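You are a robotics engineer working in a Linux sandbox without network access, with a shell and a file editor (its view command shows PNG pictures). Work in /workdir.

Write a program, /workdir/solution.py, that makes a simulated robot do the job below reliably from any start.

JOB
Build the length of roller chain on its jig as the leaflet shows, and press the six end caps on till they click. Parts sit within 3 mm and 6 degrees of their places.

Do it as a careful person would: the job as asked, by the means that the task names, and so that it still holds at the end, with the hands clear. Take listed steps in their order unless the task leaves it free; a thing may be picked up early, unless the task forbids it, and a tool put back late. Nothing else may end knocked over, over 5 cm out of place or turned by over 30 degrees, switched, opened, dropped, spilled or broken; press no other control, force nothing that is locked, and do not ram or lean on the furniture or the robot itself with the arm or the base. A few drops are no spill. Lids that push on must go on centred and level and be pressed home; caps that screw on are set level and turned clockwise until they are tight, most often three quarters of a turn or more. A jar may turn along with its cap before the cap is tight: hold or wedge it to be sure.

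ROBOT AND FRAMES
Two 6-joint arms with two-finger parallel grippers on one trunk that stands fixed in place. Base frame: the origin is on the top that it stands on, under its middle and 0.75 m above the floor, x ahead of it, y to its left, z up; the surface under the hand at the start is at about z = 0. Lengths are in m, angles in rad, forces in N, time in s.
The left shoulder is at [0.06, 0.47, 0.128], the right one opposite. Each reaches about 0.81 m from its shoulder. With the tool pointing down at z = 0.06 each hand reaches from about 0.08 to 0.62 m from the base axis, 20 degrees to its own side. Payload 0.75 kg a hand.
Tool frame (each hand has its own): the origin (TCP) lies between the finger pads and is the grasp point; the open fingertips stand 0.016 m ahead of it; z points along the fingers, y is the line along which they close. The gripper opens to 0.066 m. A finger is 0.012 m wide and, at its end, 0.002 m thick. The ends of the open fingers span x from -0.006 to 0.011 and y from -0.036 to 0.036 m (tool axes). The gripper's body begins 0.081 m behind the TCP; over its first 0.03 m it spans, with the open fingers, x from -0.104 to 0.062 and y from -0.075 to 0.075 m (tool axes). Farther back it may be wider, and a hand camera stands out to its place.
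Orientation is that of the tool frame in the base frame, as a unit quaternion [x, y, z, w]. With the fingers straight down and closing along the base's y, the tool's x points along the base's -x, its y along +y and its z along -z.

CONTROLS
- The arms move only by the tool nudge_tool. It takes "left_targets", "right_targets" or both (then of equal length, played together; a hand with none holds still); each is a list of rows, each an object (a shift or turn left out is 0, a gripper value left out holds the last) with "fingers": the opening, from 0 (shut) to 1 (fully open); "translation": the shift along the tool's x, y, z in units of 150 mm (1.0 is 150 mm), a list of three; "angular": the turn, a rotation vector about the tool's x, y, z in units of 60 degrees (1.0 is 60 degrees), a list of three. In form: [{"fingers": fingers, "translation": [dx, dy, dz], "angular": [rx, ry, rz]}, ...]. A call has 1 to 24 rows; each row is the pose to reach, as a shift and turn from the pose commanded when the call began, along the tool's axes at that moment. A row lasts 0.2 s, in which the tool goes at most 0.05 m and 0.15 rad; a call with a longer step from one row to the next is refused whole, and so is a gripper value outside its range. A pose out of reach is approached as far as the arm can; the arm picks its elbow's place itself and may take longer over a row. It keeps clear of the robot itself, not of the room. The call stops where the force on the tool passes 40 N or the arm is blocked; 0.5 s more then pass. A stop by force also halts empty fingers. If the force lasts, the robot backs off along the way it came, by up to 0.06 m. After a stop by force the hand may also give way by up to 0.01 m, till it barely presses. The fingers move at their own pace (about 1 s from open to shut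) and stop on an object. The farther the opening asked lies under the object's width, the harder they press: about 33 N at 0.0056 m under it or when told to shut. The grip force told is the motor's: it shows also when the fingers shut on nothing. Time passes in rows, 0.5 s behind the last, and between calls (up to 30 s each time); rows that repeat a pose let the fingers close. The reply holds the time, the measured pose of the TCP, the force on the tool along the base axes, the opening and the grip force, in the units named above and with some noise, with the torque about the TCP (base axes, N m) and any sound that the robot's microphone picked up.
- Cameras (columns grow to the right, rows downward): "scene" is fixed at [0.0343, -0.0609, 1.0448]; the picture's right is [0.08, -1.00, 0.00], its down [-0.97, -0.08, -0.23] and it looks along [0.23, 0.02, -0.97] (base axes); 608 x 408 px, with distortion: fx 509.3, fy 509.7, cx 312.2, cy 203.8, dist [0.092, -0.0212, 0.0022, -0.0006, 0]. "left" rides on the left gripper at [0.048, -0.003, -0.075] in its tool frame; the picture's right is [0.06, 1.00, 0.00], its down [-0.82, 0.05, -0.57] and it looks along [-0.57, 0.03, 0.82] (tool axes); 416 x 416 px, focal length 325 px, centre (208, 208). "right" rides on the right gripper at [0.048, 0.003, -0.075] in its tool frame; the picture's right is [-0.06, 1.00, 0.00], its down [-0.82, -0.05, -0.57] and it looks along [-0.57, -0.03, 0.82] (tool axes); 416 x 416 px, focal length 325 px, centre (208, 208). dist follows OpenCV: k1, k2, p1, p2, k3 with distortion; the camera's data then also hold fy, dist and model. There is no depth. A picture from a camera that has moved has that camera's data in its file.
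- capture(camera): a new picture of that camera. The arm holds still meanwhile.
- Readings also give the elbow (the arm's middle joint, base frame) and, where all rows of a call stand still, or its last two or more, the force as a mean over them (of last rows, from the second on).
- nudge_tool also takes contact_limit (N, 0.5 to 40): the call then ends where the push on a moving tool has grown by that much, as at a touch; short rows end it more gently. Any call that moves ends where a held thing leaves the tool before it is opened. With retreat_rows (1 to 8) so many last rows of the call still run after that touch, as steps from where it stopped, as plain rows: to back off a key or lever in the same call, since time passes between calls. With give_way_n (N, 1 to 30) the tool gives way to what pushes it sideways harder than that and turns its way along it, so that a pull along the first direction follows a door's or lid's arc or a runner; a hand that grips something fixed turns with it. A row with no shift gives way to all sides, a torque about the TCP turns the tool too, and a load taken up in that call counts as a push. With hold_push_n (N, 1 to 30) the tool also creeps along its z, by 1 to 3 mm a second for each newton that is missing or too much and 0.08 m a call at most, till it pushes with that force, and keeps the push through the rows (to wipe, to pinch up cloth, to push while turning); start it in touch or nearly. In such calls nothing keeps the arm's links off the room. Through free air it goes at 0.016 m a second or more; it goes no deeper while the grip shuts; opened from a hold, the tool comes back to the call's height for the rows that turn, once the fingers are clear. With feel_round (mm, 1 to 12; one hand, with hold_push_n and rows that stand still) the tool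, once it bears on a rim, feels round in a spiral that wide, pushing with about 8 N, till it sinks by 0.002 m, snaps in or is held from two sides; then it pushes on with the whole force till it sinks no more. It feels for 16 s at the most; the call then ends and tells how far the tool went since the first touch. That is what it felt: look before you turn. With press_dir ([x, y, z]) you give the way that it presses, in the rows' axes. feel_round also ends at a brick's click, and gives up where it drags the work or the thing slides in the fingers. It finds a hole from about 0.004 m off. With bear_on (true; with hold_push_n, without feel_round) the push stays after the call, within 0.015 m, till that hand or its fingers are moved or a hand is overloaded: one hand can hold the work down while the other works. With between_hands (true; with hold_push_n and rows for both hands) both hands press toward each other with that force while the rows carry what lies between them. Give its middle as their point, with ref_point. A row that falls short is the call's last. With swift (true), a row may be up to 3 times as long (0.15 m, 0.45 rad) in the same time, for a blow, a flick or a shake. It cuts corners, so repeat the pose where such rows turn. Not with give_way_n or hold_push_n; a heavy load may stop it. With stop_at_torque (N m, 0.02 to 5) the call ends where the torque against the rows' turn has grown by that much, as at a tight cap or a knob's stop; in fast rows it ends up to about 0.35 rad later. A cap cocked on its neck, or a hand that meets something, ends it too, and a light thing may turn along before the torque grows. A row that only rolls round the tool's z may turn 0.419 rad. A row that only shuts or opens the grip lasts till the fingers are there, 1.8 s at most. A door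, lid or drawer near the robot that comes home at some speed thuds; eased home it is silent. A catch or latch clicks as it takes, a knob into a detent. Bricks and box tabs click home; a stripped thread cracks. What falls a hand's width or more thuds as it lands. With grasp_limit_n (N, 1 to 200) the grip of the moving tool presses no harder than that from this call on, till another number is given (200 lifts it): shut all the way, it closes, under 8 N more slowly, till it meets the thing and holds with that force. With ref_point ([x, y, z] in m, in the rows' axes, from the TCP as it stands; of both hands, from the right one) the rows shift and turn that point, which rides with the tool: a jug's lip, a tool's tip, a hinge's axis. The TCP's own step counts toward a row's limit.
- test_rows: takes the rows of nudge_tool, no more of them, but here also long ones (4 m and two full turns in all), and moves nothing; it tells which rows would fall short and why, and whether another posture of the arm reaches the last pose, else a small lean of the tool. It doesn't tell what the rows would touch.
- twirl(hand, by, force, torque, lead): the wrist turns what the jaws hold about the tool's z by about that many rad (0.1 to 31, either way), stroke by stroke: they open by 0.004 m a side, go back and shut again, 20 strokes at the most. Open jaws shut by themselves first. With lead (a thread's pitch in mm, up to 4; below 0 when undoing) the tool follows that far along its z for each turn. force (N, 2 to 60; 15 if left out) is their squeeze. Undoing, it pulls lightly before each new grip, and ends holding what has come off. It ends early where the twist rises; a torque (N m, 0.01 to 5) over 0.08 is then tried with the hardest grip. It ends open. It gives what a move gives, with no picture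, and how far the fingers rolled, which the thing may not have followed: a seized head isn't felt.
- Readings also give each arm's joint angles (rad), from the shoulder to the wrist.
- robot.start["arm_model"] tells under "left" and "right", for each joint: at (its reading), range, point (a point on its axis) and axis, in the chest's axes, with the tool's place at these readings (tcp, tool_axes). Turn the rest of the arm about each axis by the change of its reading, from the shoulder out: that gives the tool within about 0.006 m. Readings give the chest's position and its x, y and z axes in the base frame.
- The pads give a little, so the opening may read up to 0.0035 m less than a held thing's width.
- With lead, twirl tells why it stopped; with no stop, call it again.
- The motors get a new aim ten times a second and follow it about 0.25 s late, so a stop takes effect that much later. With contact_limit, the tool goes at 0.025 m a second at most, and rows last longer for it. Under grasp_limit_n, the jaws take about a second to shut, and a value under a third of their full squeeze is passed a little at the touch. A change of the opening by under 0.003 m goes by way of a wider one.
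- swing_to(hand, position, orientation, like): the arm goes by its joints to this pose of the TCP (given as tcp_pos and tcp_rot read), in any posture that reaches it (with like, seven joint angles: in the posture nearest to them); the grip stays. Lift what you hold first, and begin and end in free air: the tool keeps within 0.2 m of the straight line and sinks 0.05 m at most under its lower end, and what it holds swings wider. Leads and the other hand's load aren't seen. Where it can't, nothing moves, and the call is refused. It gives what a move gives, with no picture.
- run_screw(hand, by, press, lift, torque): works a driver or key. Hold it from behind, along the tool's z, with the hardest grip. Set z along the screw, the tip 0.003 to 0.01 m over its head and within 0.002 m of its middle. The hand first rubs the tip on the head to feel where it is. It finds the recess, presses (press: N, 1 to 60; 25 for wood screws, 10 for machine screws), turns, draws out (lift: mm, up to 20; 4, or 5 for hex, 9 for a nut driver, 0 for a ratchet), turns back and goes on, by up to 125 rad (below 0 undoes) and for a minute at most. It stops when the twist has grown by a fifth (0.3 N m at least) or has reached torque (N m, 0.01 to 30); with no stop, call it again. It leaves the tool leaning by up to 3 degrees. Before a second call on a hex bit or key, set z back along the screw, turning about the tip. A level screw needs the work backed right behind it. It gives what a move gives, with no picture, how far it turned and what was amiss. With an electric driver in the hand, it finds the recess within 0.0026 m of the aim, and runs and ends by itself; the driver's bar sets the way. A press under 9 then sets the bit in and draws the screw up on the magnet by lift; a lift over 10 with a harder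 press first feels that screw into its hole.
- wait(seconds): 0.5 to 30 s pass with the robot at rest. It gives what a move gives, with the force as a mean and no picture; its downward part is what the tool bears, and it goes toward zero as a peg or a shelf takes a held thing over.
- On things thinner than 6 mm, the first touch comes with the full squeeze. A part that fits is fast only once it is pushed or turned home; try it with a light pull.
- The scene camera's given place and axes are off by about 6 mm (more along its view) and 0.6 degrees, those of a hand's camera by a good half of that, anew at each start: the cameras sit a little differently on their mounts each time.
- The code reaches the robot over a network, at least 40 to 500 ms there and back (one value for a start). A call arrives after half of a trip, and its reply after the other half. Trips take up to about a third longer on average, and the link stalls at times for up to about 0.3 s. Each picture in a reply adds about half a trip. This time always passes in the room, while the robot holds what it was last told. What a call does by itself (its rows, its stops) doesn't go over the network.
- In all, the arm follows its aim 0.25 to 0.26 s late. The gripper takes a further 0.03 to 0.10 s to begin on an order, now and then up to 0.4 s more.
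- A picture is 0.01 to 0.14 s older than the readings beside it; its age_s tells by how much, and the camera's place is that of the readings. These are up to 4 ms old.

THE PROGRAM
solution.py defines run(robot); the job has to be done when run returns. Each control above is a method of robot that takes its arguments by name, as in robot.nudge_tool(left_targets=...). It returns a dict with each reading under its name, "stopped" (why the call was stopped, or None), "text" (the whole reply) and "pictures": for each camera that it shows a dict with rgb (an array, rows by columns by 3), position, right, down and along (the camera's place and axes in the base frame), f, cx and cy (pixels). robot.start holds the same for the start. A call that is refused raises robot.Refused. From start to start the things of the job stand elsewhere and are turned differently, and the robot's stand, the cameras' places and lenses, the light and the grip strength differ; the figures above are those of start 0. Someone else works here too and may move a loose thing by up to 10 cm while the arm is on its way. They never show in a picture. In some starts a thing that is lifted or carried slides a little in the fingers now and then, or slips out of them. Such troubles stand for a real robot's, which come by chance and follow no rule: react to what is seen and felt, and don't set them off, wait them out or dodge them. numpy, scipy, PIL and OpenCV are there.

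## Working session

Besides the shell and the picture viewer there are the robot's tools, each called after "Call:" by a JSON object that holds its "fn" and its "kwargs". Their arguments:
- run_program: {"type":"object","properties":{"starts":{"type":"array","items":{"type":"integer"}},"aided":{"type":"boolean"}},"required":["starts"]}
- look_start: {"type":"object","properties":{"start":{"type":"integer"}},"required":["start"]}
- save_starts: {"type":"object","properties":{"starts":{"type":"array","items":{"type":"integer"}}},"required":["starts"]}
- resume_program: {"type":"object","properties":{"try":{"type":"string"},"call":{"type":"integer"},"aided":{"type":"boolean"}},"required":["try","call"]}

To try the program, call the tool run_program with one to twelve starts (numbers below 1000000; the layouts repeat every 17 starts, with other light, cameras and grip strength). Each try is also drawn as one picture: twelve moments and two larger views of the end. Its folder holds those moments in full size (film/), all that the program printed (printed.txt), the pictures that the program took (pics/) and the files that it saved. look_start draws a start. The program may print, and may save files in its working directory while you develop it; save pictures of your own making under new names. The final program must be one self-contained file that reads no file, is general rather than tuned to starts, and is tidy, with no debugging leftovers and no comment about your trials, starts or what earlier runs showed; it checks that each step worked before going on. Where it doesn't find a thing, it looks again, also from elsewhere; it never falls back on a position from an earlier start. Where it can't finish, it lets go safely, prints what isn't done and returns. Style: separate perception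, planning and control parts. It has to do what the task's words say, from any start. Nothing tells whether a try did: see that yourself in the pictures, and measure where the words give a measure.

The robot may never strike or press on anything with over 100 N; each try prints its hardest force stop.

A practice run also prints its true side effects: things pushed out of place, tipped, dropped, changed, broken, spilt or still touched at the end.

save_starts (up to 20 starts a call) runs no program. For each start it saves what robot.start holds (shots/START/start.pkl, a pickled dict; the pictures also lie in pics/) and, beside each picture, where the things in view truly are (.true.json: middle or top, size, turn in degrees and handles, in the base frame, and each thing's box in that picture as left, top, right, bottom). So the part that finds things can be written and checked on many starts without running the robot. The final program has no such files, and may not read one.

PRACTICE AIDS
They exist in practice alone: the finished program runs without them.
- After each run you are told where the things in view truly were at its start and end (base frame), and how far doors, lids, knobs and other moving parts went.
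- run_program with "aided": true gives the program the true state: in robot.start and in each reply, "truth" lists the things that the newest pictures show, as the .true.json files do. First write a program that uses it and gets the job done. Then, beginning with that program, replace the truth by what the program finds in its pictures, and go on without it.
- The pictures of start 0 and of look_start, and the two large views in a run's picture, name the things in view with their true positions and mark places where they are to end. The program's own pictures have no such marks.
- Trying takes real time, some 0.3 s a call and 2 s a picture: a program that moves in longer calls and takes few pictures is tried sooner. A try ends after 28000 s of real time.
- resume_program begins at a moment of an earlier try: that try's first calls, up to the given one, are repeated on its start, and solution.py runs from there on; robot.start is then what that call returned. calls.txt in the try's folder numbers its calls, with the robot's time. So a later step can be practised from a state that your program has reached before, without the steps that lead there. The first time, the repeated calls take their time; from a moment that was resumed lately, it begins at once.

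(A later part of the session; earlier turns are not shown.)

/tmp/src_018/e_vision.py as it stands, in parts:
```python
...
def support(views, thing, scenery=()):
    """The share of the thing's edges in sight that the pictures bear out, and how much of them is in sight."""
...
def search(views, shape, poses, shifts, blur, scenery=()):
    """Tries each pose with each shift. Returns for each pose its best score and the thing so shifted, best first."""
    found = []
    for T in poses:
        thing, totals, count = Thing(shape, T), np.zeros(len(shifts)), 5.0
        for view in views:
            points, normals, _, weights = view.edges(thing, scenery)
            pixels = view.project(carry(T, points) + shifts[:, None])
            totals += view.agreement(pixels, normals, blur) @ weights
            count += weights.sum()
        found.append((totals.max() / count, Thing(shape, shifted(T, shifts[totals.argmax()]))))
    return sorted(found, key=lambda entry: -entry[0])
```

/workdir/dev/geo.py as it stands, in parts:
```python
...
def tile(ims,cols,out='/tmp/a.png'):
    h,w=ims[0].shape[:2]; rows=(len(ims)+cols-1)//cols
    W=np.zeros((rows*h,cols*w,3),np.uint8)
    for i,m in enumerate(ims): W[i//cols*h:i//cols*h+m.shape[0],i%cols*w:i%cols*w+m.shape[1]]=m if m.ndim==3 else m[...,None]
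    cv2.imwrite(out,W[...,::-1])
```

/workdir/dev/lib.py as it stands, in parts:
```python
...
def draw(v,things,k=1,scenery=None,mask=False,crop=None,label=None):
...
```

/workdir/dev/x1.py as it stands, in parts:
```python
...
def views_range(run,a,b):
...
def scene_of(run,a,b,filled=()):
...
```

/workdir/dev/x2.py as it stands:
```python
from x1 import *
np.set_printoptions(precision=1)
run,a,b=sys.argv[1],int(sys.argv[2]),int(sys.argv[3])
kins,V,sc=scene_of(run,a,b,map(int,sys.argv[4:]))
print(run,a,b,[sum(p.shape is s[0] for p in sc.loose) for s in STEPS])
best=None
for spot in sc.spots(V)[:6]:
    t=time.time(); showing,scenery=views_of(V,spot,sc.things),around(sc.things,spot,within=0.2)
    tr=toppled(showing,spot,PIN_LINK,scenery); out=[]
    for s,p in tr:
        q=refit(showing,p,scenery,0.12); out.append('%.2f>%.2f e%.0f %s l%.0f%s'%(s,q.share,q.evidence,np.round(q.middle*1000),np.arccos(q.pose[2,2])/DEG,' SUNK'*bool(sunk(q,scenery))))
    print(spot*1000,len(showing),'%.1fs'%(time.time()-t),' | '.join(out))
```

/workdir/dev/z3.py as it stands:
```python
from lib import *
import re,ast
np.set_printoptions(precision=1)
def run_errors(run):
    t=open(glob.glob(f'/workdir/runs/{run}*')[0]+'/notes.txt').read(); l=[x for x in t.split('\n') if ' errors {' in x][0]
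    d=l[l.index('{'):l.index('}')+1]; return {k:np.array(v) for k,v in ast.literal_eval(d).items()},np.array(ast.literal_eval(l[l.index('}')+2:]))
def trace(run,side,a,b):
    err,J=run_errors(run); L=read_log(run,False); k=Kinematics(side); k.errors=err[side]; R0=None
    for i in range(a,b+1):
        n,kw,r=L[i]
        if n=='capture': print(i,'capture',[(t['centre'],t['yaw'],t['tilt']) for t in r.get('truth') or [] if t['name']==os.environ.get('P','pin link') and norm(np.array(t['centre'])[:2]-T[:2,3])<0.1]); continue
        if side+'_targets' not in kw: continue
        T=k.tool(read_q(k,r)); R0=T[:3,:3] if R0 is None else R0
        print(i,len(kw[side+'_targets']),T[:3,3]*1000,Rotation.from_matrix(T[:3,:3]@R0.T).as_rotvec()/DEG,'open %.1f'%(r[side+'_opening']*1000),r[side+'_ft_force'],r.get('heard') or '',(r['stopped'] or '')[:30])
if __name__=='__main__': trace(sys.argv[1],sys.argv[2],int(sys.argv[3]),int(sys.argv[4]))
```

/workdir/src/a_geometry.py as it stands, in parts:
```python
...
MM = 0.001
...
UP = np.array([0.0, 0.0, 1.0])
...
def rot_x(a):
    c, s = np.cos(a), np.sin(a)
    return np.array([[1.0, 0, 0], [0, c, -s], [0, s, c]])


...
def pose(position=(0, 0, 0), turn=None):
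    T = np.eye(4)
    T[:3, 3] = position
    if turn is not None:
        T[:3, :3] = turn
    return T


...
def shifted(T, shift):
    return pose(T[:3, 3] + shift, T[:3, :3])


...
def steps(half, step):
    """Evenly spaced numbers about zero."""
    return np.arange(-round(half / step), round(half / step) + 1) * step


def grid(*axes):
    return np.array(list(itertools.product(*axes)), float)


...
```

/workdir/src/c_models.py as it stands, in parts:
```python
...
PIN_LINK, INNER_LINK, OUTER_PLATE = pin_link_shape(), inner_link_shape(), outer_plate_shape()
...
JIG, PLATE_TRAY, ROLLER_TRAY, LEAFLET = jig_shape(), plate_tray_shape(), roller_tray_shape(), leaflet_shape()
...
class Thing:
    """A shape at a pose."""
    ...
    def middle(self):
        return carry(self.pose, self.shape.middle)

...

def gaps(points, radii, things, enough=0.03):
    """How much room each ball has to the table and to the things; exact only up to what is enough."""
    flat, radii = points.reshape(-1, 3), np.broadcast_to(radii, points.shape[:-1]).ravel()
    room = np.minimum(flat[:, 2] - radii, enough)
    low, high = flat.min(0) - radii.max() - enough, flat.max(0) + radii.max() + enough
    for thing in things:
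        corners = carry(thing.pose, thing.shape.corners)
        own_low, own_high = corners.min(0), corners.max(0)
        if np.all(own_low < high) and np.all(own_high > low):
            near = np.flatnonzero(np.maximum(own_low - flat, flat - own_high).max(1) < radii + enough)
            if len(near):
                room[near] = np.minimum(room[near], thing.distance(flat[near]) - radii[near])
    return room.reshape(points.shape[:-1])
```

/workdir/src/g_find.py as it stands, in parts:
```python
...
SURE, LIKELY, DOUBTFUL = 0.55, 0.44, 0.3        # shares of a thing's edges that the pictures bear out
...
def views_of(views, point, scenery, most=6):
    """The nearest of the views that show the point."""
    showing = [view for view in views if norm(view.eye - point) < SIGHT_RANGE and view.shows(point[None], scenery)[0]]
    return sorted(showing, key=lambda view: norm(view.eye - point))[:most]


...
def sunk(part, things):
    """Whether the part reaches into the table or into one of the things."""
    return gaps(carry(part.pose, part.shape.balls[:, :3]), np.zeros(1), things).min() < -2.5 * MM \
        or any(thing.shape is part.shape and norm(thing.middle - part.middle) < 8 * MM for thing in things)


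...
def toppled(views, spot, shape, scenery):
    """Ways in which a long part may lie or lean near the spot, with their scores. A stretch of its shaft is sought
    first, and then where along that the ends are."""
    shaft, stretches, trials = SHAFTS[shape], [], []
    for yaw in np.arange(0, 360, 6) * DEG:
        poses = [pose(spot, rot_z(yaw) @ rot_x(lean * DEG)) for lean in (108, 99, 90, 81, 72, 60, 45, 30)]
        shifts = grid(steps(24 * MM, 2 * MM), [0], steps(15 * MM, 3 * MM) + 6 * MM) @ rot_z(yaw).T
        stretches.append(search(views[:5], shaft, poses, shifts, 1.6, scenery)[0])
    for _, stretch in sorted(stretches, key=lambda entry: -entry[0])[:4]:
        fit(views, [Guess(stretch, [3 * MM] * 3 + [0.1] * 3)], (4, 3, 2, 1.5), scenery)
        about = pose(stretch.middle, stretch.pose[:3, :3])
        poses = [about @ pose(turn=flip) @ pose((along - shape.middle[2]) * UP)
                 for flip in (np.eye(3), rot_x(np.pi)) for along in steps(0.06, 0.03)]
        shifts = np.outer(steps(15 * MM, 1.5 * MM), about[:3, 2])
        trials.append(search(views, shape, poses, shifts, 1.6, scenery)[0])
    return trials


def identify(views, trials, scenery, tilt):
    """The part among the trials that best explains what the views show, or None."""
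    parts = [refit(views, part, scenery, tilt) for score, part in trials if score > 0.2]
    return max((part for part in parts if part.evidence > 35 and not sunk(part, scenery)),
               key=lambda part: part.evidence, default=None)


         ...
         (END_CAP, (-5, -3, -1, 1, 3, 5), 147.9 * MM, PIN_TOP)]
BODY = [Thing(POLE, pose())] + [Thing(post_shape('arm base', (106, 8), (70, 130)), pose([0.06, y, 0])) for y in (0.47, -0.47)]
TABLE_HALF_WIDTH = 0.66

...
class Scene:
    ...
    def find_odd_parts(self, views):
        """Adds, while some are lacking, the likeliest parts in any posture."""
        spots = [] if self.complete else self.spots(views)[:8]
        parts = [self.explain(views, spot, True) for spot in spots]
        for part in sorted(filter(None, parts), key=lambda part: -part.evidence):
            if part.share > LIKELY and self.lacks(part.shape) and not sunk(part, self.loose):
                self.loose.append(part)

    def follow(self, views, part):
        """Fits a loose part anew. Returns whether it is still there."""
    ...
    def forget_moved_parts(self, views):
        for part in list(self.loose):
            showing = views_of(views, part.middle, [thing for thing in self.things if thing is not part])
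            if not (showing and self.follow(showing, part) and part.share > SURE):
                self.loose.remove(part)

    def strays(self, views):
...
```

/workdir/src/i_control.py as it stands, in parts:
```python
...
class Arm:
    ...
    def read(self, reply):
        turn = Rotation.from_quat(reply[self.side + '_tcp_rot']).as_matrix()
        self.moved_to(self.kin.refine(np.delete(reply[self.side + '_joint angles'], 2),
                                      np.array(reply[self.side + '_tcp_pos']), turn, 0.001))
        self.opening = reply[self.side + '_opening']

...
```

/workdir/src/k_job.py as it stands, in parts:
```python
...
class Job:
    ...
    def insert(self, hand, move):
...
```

View /tmp/a.png

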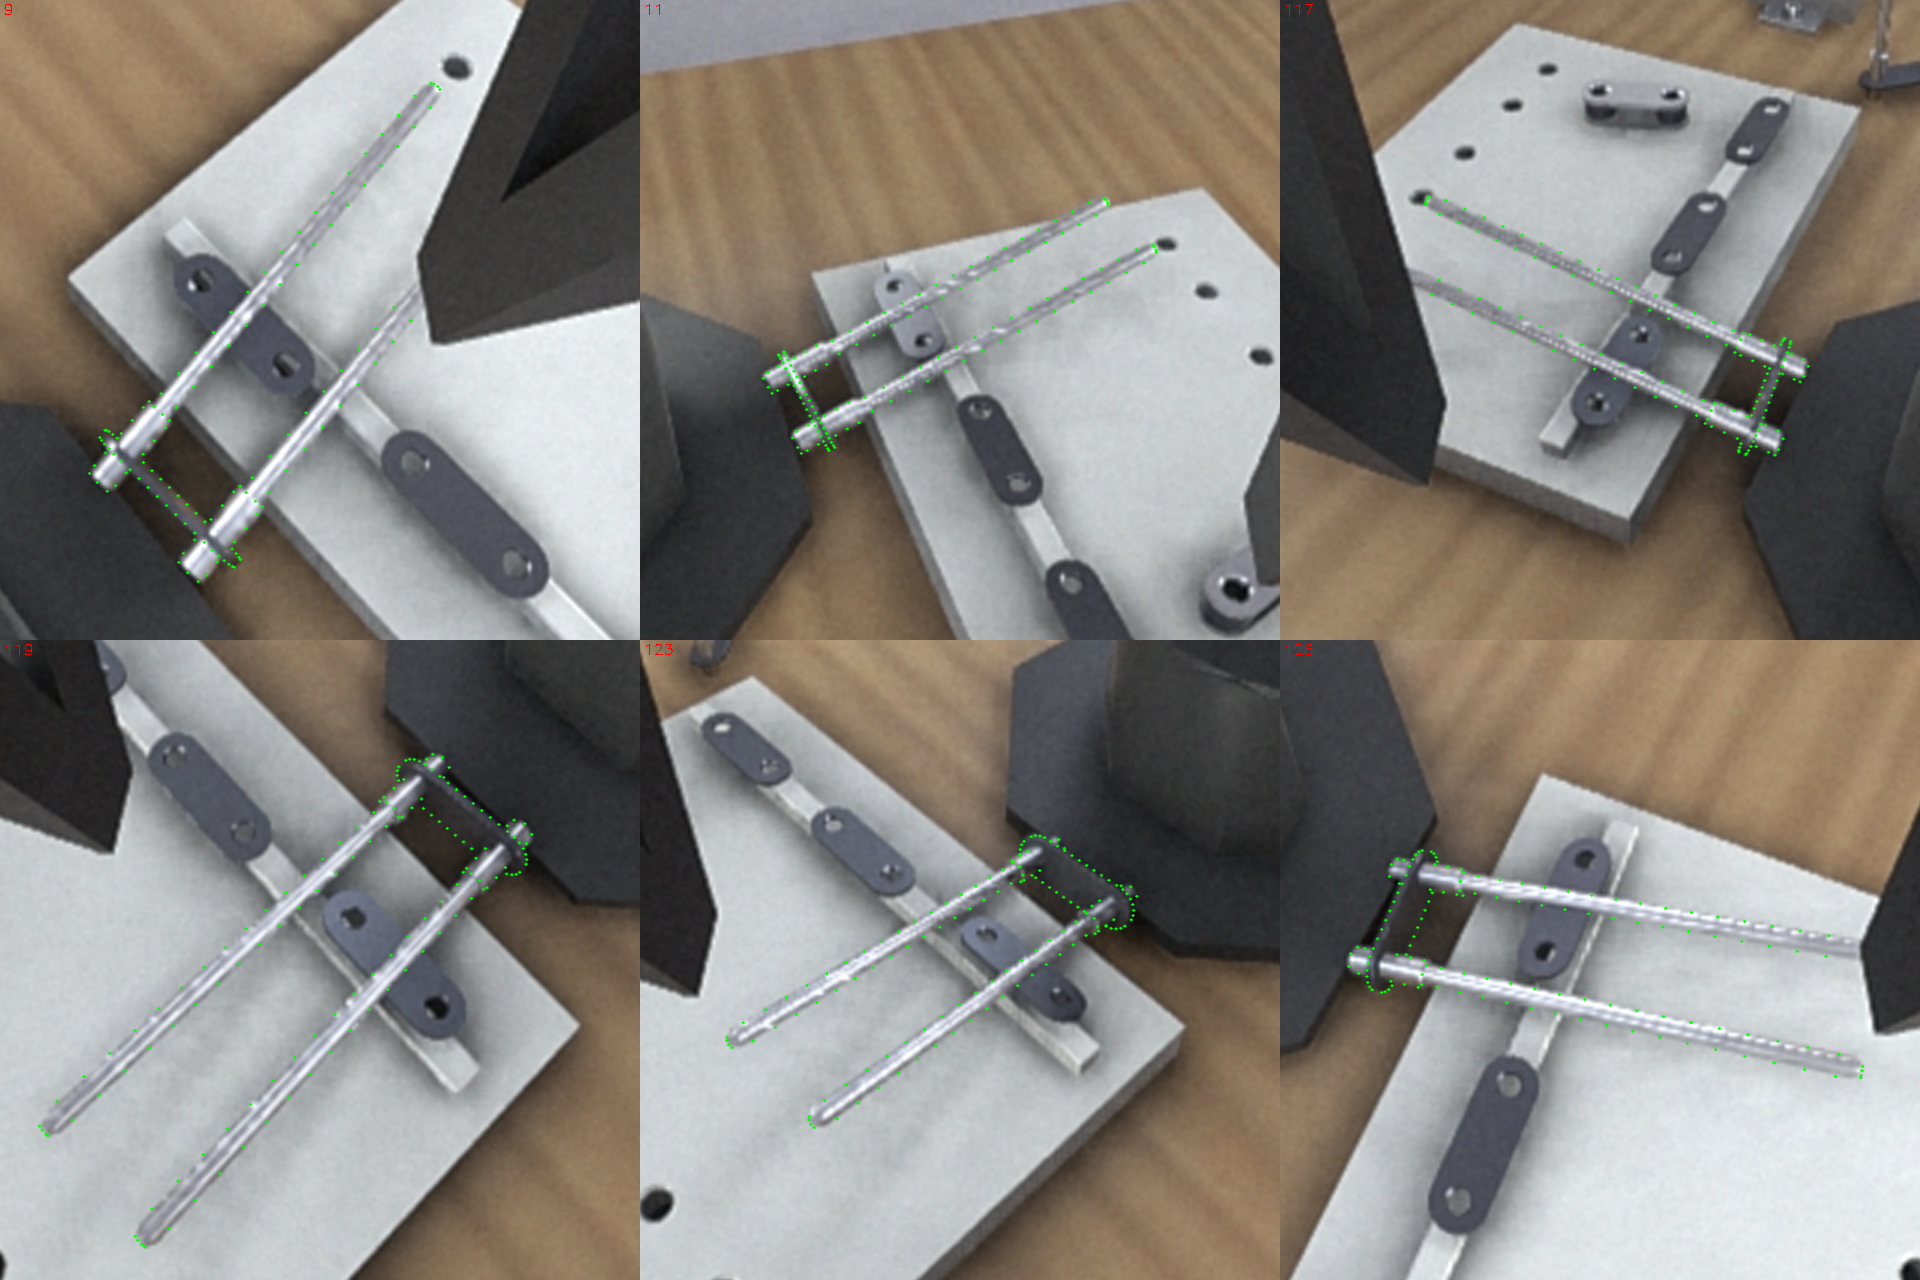

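```bash
cd /workdir; python - <<'E'
p='src/g_find.py'; s=open(p).read()
old=s[s.index("        about = pose(stretch.middle"):s.index("def identify(")]
new='''        about = pose(stretch.middle, stretch.pose[:3, :3])
        poses = [about @ pose(turn=flip) @ pose((along - shape.middle[2]) * UP)
                 for flip in (np.eye(3), rot_x(np.pi)) for along in steps(0.072, 0.008)]
        poses = [T for T in poses if not sunk(Thing(shape, shifted(T, 2 * MM * UP)), scenery)]
        shifts = grid(steps(MM, MM), steps(2 * MM, 2 * MM), steps(4 * MM, MM)) @ about[:3, :3].T
        trials += search(views, shape, poses, shifts, 0.8, scenery)[:2]
    return trials


'''
s=s.replace(old,new)
s=s.replace("""            showing = views_of(views, part.middle, [thing for thing in self.things if thing is not part])
            if not (showing and self.follow(showing, part) and part.share > SURE):
""","""            showing = views_of(views, part.middle, [thing for thing in self.things if thing is not part])
            enough = min(part.share - 0.08, SURE)
            if not (showing and self.follow(showing, part) and part.share > enough):
""")
open(p,'w').write(s)
E
cd dev; sed -i 's/for s,p in tr:/for s,p in sorted(tr,key=lambda t:-t[0])[:3]:/' x2.py
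(python x2.py 019_start127 0 112 > /tmp/o1 &  python x2.py 019_start127 192 260 1 > /tmp/o2; wait); cat /tmp/o1 /tmp/o2; (python x2.py 019_start127 374 476 1 2 > /tmp/o1 &  python x2.py 019_start122 375 485 0 2 > /tmp/o2; wait); cat /tmp/o1 /tmp/o2
```

```text
019_start127 0 112 [2, 2, 2, 6, 6]
[173.8 486.2   7. ] 4 4.3s 0.41>0.49 e71 [229. 481.  30.] l74 | 0.36>0.47 e62 [229. 481.  29.] l73 | 0.36>0.41 e37 [221. 480.  28.] l74
[174.2 455.8   7. ] 5 4.8s 0.25>0.30 e1 [227. 480.  35.] l64 SUNK | 0.25>0.33 e13 [228. 479.  33.] l66 SUNK | 0.16>0.21 e-33 [214. 482.  18.] l87
[211.6 481.4  23. ] 4 4.3s 0.45>0.51 e41 [185. 475.  19.] l75 SUNK | 0.43>0.49 e72 [229. 481.  30.] l74 | 0.39>0.49 e71 [229. 481.  30.] l74
[170.4 512.5   7. ] 3 2.9s 0.27>0.31 e2 [253. 470.  52.] l122 SUNK | 0.26>0.36 e12 [250. 517.  28.] l72 SUNK | 0.26>0.31 e2 [253. 472.  50.] l122 SUNK
[210.3 507.9  23. ] 5 4.5s 0.25>0.27 e-11 [218. 481.  22.] l83 | 0.22>0.22 e-31 [213. 484.  20.] l86 SUNK | 0.21>0.24 e-23 [213. 484.  21.] l84 SUNK
[171.5 427.9   7. ] 5 4.2s 0.13>0.13 e-40 [175. 460.  15.] l83 | 0.09>0.11 e-42 [178. 471.  15.] l80 SUNK | 0.07>0.06 e-86 [191. 455.  36.] l107
019_start127 192 260 [1, 2, 2, 6, 6]
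[175.5 488.7   7. ] 6 6.4s 0.44>0.50 e104 [229. 480.  30.] l74 | 0.43>0.50 e104 [229. 480.  30.] l74 | 0.31>0.39 e20 [208. 433.  16.] l90
[211.4 496.9  23. ] 6 5.3s 0.41>0.50 e104 [229. 480.  31.] l74 | 0.41>0.39 e25 [198. 477.  21.] l72 SUNK | 0.41>0.50 e104 [229. 480.  30.] l74
[174.1 454.1   7. ] 5 4.5s 0.43>0.50 e95 [229. 480.  30.] l74 | 0.34>0.36 e24 [221. 480.  27.] l72 SUNK | 0.15>0.18 e-31 [202. 474.  19.] l97 SUNK
[210.5 474.9  23. ] 6 5.3s 0.34>0.40 e54 [228. 479.  34.] l70 | 0.31>0.50 e105 [229. 480.  30.] l74 | 0.29>0.41 e55 [228. 479.  34.] l70
[172.1 514.9   7. ] 6 3.7s 0.07>0.08 e-74 [169. 486.  12.] l99 SUNK | 0.06>0.08 e-81 [164. 493.  14.] l99 SUNK | 0.06>0.08 e-53 [193. 478.  15.] l70 SUNK
[171.1 427.3   7. ] 5 4.4s 0.17>0.18 e-27 [119. 406.   8.] l89 | 0.16>0.17 e-34 [129. 416.   9.] l91 | 0.14>0.15 e-37 [132. 419.   8.] l86 SUNK
019_start127 374 476 [0, 2, 2, 6, 6]
[174.8 491.4   7. ] 6 4.7s 0.32>0.32 e6 [253. 486.  48.] l116 | 0.32>0.33 e8 [255. 482.  45.] l114 | 0.32>0.36 e26 [219. 480.  30.] l65 SUNK
[175.4 457.7   7. ] 6 4.9s 0.41>0.51 e110 [228. 480.  30.] l74 | 0.37>0.38 e38 [221. 480.  27.] l72 SUNK | 0.28>0.27 e-13 [247. 482.  43.] l116
[210.8 497.2  23. ] 6 5.5s 0.43>0.50 e99 [228. 480.  29.] l74 | 0.40>0.50 e99 [228. 480.  29.] l74 | 0.40>0.42 e50 [239. 481.  32.] l104
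[212.2 474.1  23. ] 6 5.1s 0.40>0.49 e105 [228. 480.  30.] l74 | 0.40>0.43 e56 [239. 481.  32.] l104 | 0.38>0.49 e106 [228. 480.  30.] l74
[169.8 515.7   7. ] 6 4.3s 0.05>0.07 e-52 [171. 484.  15.] l73 SUNK
[172.  431.6   7. ] 6 4.6s 0.09>0.11 e-90 [184. 467.  16.] l97 | 0.09>0.11 e-103 [181. 469.  17.] l97 | 0.02>0.03 e-138 [189. 463.  32.] l107 SUNK
019_start122 375 485 [0, 2, 3, 6, 6]
[157.5   3.4   7. ] 6 6.8s 0.39>0.51 e116 [111.   1.  24.] l71 | 0.39>0.50 e114 [110.   1.  26.] l72 | 0.32>0.35 e30 [119.   2.  23.] l72
[156. -17.   7.] 6 5.4s 0.49>0.53 e127 [110.   1.  26.] l72 | 0.43>0.52 e126 [111.   1.  25.] l72 | 0.38>0.42 e72 [115.   1.  26.] l71
[ 332.5 -414.4   23. ] 6 5.5s 0.04>0.02 e-78 [ 366. -431.   34.] l109 SUNK | 0.02>0.03 e-86 [ 364. -438.   34.] l107 SUNK | 0.01>0.04 e-68 [ 364. -425.   36.] l69 SUNK
[ 324.6 -365.4   23. ] 6 6.4s 0.10>0.10 e-54 [ 289. -389.   97.] l151 | 0.09>0.11 e-51 [ 289. -388.   97.] l151 | 0.08>0.09 e-58 [ 290. -388.   98.] l150
[ 382.8 -354.9   23. ] 6 5.5s 
[140.4   8.7   7. ] 6 5.4s 0.44>0.51 e117 [111.   1.  25.] l71 | 0.41>0.50 e111 [111.   1.  25.] l70 | 0.34>0.42 e67 [114.   2.  23.] l70
```

```bash
cd /workdir; grep -n "def toppled" -A22 src/g_find.py; cat > /tmp/q3.py <<'E'
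import sys; sys.path.insert(0,'/workdir/dev')
from x1 import *
np.set_printoptions(precision=1)
kins,sc0,Q=None,None,None
kins,V,sc=scene_of('019_start122',375,485,(0,2))
kins,W,J=views_range('019_start122',365,375); kins,W2,J=views_range('019_start122',485,493)
sc.find_odd_parts(V); p=[t for t in sc.loose if t.shape is PIN_LINK][0]; print(p.middle*1000,p.share)
W=W+W2
print([(v.n,np.round(support([v],p,sc.things),2)) for v in W])
tile([draw(v,[p],2,sc.things,crop=(p.middle,500)) for v in W[:8]],4)
E
python /tmp/q3.py
```

```text
121:def toppled(views, spot, shape, scenery):
122-    """Ways in which a long part may lie or lean near the spot, with their scores. A stretch of its shaft is sought
123-    first, and then where along that the ends are."""
124-    shaft, stretches, trials = SHAFTS[shape], [], []
125-    for yaw in np.arange(0, 360, 6) * DEG:
126-        poses = [pose(spot, rot_z(yaw) @ rot_x(lean * DEG)) for lean in (108, 99, 90, 81, 72, 60, 45, 30)]
127-        shifts = grid(steps(24 * MM, 2 * MM), [0], steps(15 * MM, 3 * MM) + 6 * MM) @ rot_z(yaw).T
128-        stretches.append(search(views[:5], shaft, poses, shifts, 1.6, scenery)[0])
129-    for _, stretch in sorted(stretches, key=lambda entry: -entry[0])[:4]:
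130-        fit(views, [Guess(stretch, [3 * MM] * 3 + [0.1] * 3)], (4, 3, 2, 1.5), scenery)
131-        about = pose(stretch.middle, stretch.pose[:3, :3])
132-        poses = [about @ pose(turn=flip) @ pose((along - shape.middle[2]) * UP)
133-                 for flip in (np.eye(3), rot_x(np.pi)) for along in steps(0.072, 0.008)]
134-        poses = [T for T in poses if not sunk(Thing(shape, shifted(T, 2 * MM * UP)), scenery)]
135-        shifts = grid(steps(MM, MM), steps(2 * MM, 2 * MM), steps(4 * MM, MM)) @ about[:3, :3].T
136-        trials += search(views, shape, poses, shifts, 0.8, scenery)[:2]
137-    return trials
138-
139-
140-def identify(views, trials, scenery, tilt):
141-    """The part among the trials that best explains what the views show, or None."""
142-    parts = [refit(views, part, scenery, tilt) for score, part in trials if score > 0.2]
143-    return max((part for part in parts if part.evidence > 35 and not sunk(part, scenery)),
[110.2   1.5  26. ] 0.5259744350790897
[(367, array([ 0.9, 18.2])), (369, array([ 0.5, 96.2])), (371, array([ 0.5, 92.8])), (374, array([ 0.2, 67.8])), (485, array([0., 0.])), (487, array([ 0.5, 94.2])), (489, array([ 0.5, 96.7])), (492, array([ 0.1, 67.8]))]
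```

View /tmp/a.png

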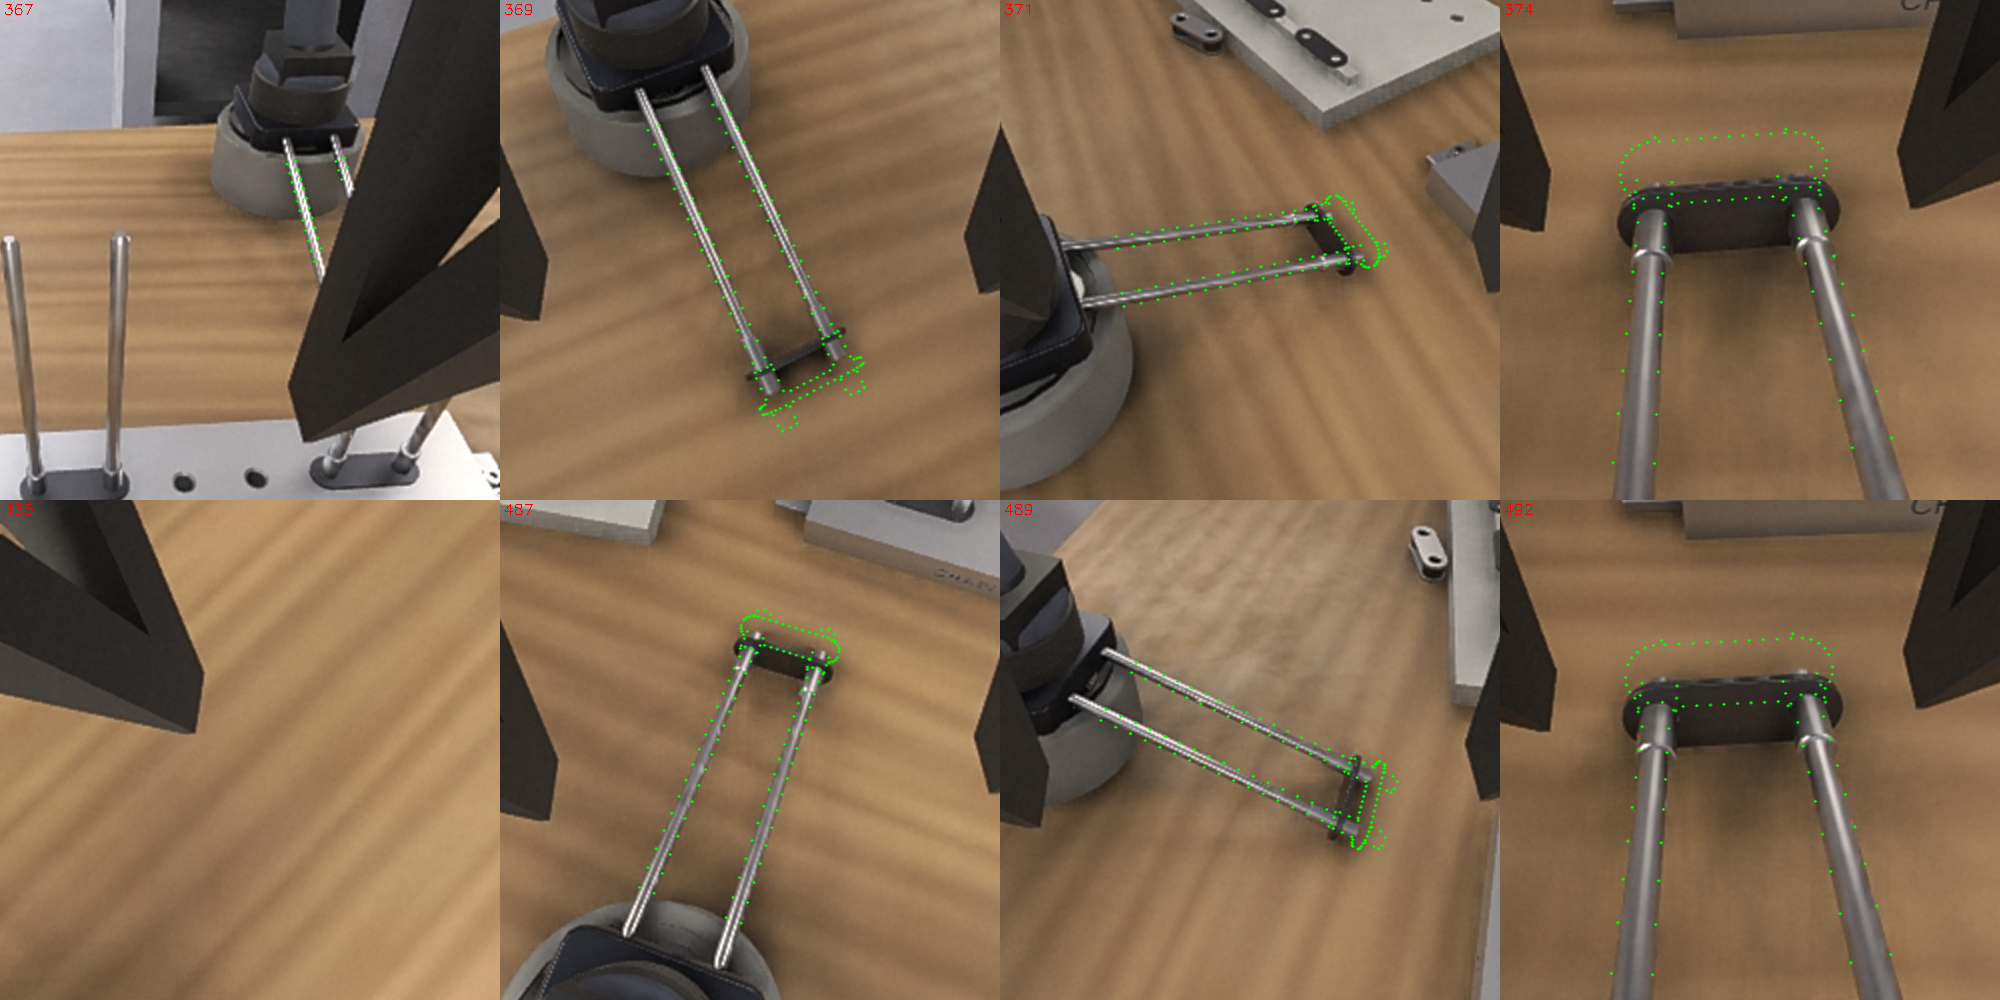

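```bash
cd /workdir; python - <<'E'
p='src/g_find.py'; s=open(p).read()
s=s.replace("""        trials += search(views, shape, poses, shifts, 0.8, scenery)[:2]
""","""        trials += sorted(search(views, shape, poses, shifts, 0.8, scenery), key=lambda trial: -trial[1].evidence)[:2]
""")
s=s.replace('''    """Whether the part reaches into the table or into one of the things."""
''','''    """Whether the part reaches into the table or into one of the things; those drawn with room to spare aside."""
    things = [thing for thing in things if thing not in BODY and thing.shape is not LEAFLET]
''')
old=s[s.index("BODY = ["):s.index("TABLE_HALF_WIDTH =")]
s=s.replace(old,'')
open(p,'w').write(s)
p='src/c_models.py'; s=open(p).read()
s=s.replace("def gaps(", old+"\n\ndef gaps(")
open(p,'w').write(s)
p='src/e_vision.py'; s=open(p).read()
s=s.replace("""        found.append((totals.max() / count, Thing(shape, shifted(T, shifts[totals.argmax()]))))
""","""        thing.pose, thing.evidence = shifted(T, shifts[totals.argmax()]), totals.max() - 0.2 * count
        found.append((totals.max() / count, thing))
""")
open(p,'w').write(s)
E
cd dev; sed -i 's/sorted(tr,key=lambda t:-t\[0\])\[:3\]/sorted(tr,key=lambda t:-t[1].evidence)[:2]/' x2.py
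(python x2.py 019_start127 0 112 > /tmp/o1 &  python x2.py 019_start127 192 260 1 > /tmp/o2; wait); cat /tmp/o1 /tmp/o2; (python x2.py 019_start127 374 476 1 2 > /tmp/o1 &  python x2.py 019_start122 375 485 0 2 > /tmp/o2; wait); cat /tmp/o1 /tmp/o2;  python x2.py 019_start121 0 112
```

```text
019_start127 0 112 [2, 2, 2, 6, 6]
[173.8 486.2   7. ] 4 4.4s 0.41>0.49 e71 [229. 481.  30.] l74 | 0.36>0.47 e62 [229. 481.  29.] l73
[174.2 455.8   7. ] 5 4.5s 0.25>0.30 e1 [227. 480.  35.] l64 | 0.25>0.33 e13 [228. 479.  33.] l66
[211.6 481.4  23. ] 4 4.1s 0.43>0.49 e72 [229. 481.  30.] l74 | 0.42>0.49 e72 [229. 481.  30.] l74
[170.4 512.5   7. ] 3 3.1s 0.26>0.36 e12 [250. 517.  28.] l72 SUNK | 0.27>0.31 e2 [253. 470.  52.] l122 SUNK
[210.3 507.9  23. ] 5 5.2s 0.25>0.27 e-11 [218. 481.  22.] l83 | 0.32>0.33 e5 [148. 468.  15.] l86
[171.5 427.9   7. ] 5 4.4s 0.17>0.16 e-27 [146. 434.  13.] l83 | 0.14>0.16 e-15 [168. 457.   6.] l82 SUNK
019_start127 192 260 [1, 2, 2, 6, 6]
[175.5 488.7   7. ] 6 6.4s 0.44>0.50 e104 [229. 480.  30.] l74 | 0.43>0.50 e104 [229. 480.  30.] l74
[211.4 496.9  23. ] 6 5.0s 0.41>0.50 e104 [229. 480.  31.] l74 | 0.41>0.50 e104 [229. 480.  30.] l74
[174.1 454.1   7. ] 5 4.1s 0.43>0.50 e95 [229. 480.  30.] l74 | 0.33>0.49 e91 [228. 480.  32.] l73
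[210.5 474.9  23. ] 6 5.5s 0.34>0.40 e54 [228. 479.  34.] l70 | 0.31>0.50 e105 [229. 480.  30.] l74
[172.1 514.9   7. ] 6 3.9s 0.17>0.19 e-11 [118. 536.   5.] l83 SUNK | 0.15>0.16 e-14 [120. 530.   4.] l83 SUNK
[171.1 427.3   7. ] 5 5.0s 0.17>0.18 e-27 [119. 406.   8.] l89 | 0.16>0.17 e-34 [129. 416.   9.] l91
019_start127 374 476 [0, 2, 2, 6, 6]
[174.8 491.4   7. ] 6 5.8s 0.32>0.36 e26 [219. 480.  30.] l65 | 0.29>0.37 e24 [217. 479.  28.] l65 SUNK
[175.4 457.7   7. ] 6 5.5s 0.41>0.51 e110 [228. 480.  30.] l74 | 0.51>0.49 e60 [189. 476.  20.] l75
[210.8 497.2  23. ] 6 6.0s 0.43>0.50 e99 [228. 480.  29.] l74 | 0.40>0.50 e99 [228. 480.  29.] l74
[212.2 474.1  23. ] 6 6.3s 0.40>0.49 e105 [228. 480.  30.] l74 | 0.39>0.49 e105 [228. 480.  30.] l74
[169.8 515.7   7. ] 6 4.4s 0.07>0.09 e-46 [150. 503.   4.] l80 SUNK | 0.08>0.15 e-46 [146. 506.   5.] l97 SUNK
[172.  431.6   7. ] 6 4.6s 0.12>0.08 e-48 [127. 420.   5.] l80 SUNK | 0.08>0.09 e-44 [158. 447.  10.] l81 SUNK
019_start122 375 485 [0, 2, 3, 6, 6]
[157.5   3.4   7. ] 6 7.6s 0.54>0.67 e195 [99.  1. 29.] l70 | 0.52>0.67 e194 [99.  1. 29.] l70
[156. -17.   7.] 6 7.6s 0.60>0.68 e202 [99.  1. 29.] l70 | 0.54>0.68 e202 [99.  1. 29.] l70
[ 332.5 -414.4   23. ] 6 7.5s 0.04>0.02 e-78 [ 366. -431.   34.] l109 SUNK | 0.01>0.04 e-68 [ 364. -425.   36.] l69 SUNK
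[ 324.6 -365.4   23. ] 6 6.6s 0.10>0.10 e-54 [ 289. -389.   97.] l151 | 0.09>0.11 e-46 [ 282. -399.  117.] l151
[ 382.8 -354.9   23. ] 6 4.2s 
[140.4   8.7   7. ] 6 4.9s 0.61>0.67 e195 [99.  1. 29.] l70 | 0.57>0.67 e195 [99.  1. 29.] l70
019_start121 0 112 [2, 2, 3, 6, 6]
[446.9 139.    7. ] 5 5.3s 0.45>0.52 e82 [503. 123.  11.] l86 | 0.44>0.58 e104 [503. 123.   6.] l91
[458.3 157.9   7. ] 4 3.4s 0.47>0.56 e71 [503. 123.   5.] l92 | 0.36>0.56 e73 [503. 123.   5.] l91
[473.3 117.8   7. ] 4 3.3s 0.43>0.42 e23 [500. 124.   5.] l93 | 0.42>0.54 e44 [503. 123.   6.] l88
[492.6 144.4   7. ] 2 1.9s 0.53>0.59 e50 [504. 123.   5.] l92 | 0.50>0.60 e50 [504. 123.   5.] l92
[516.4 136.4   7. ] 2 1.6s 0.53>0.58 e47 [504. 123.   5.] l91 | 0.48>0.59 e49 [504. 123.   5.] l92
[495.1 107.3   7. ] 2 1.7s 0.46>0.46 e28 [501. 124.   9.] l93 | 0.48>0.51 e29 [503. 123.   7.] l87
```

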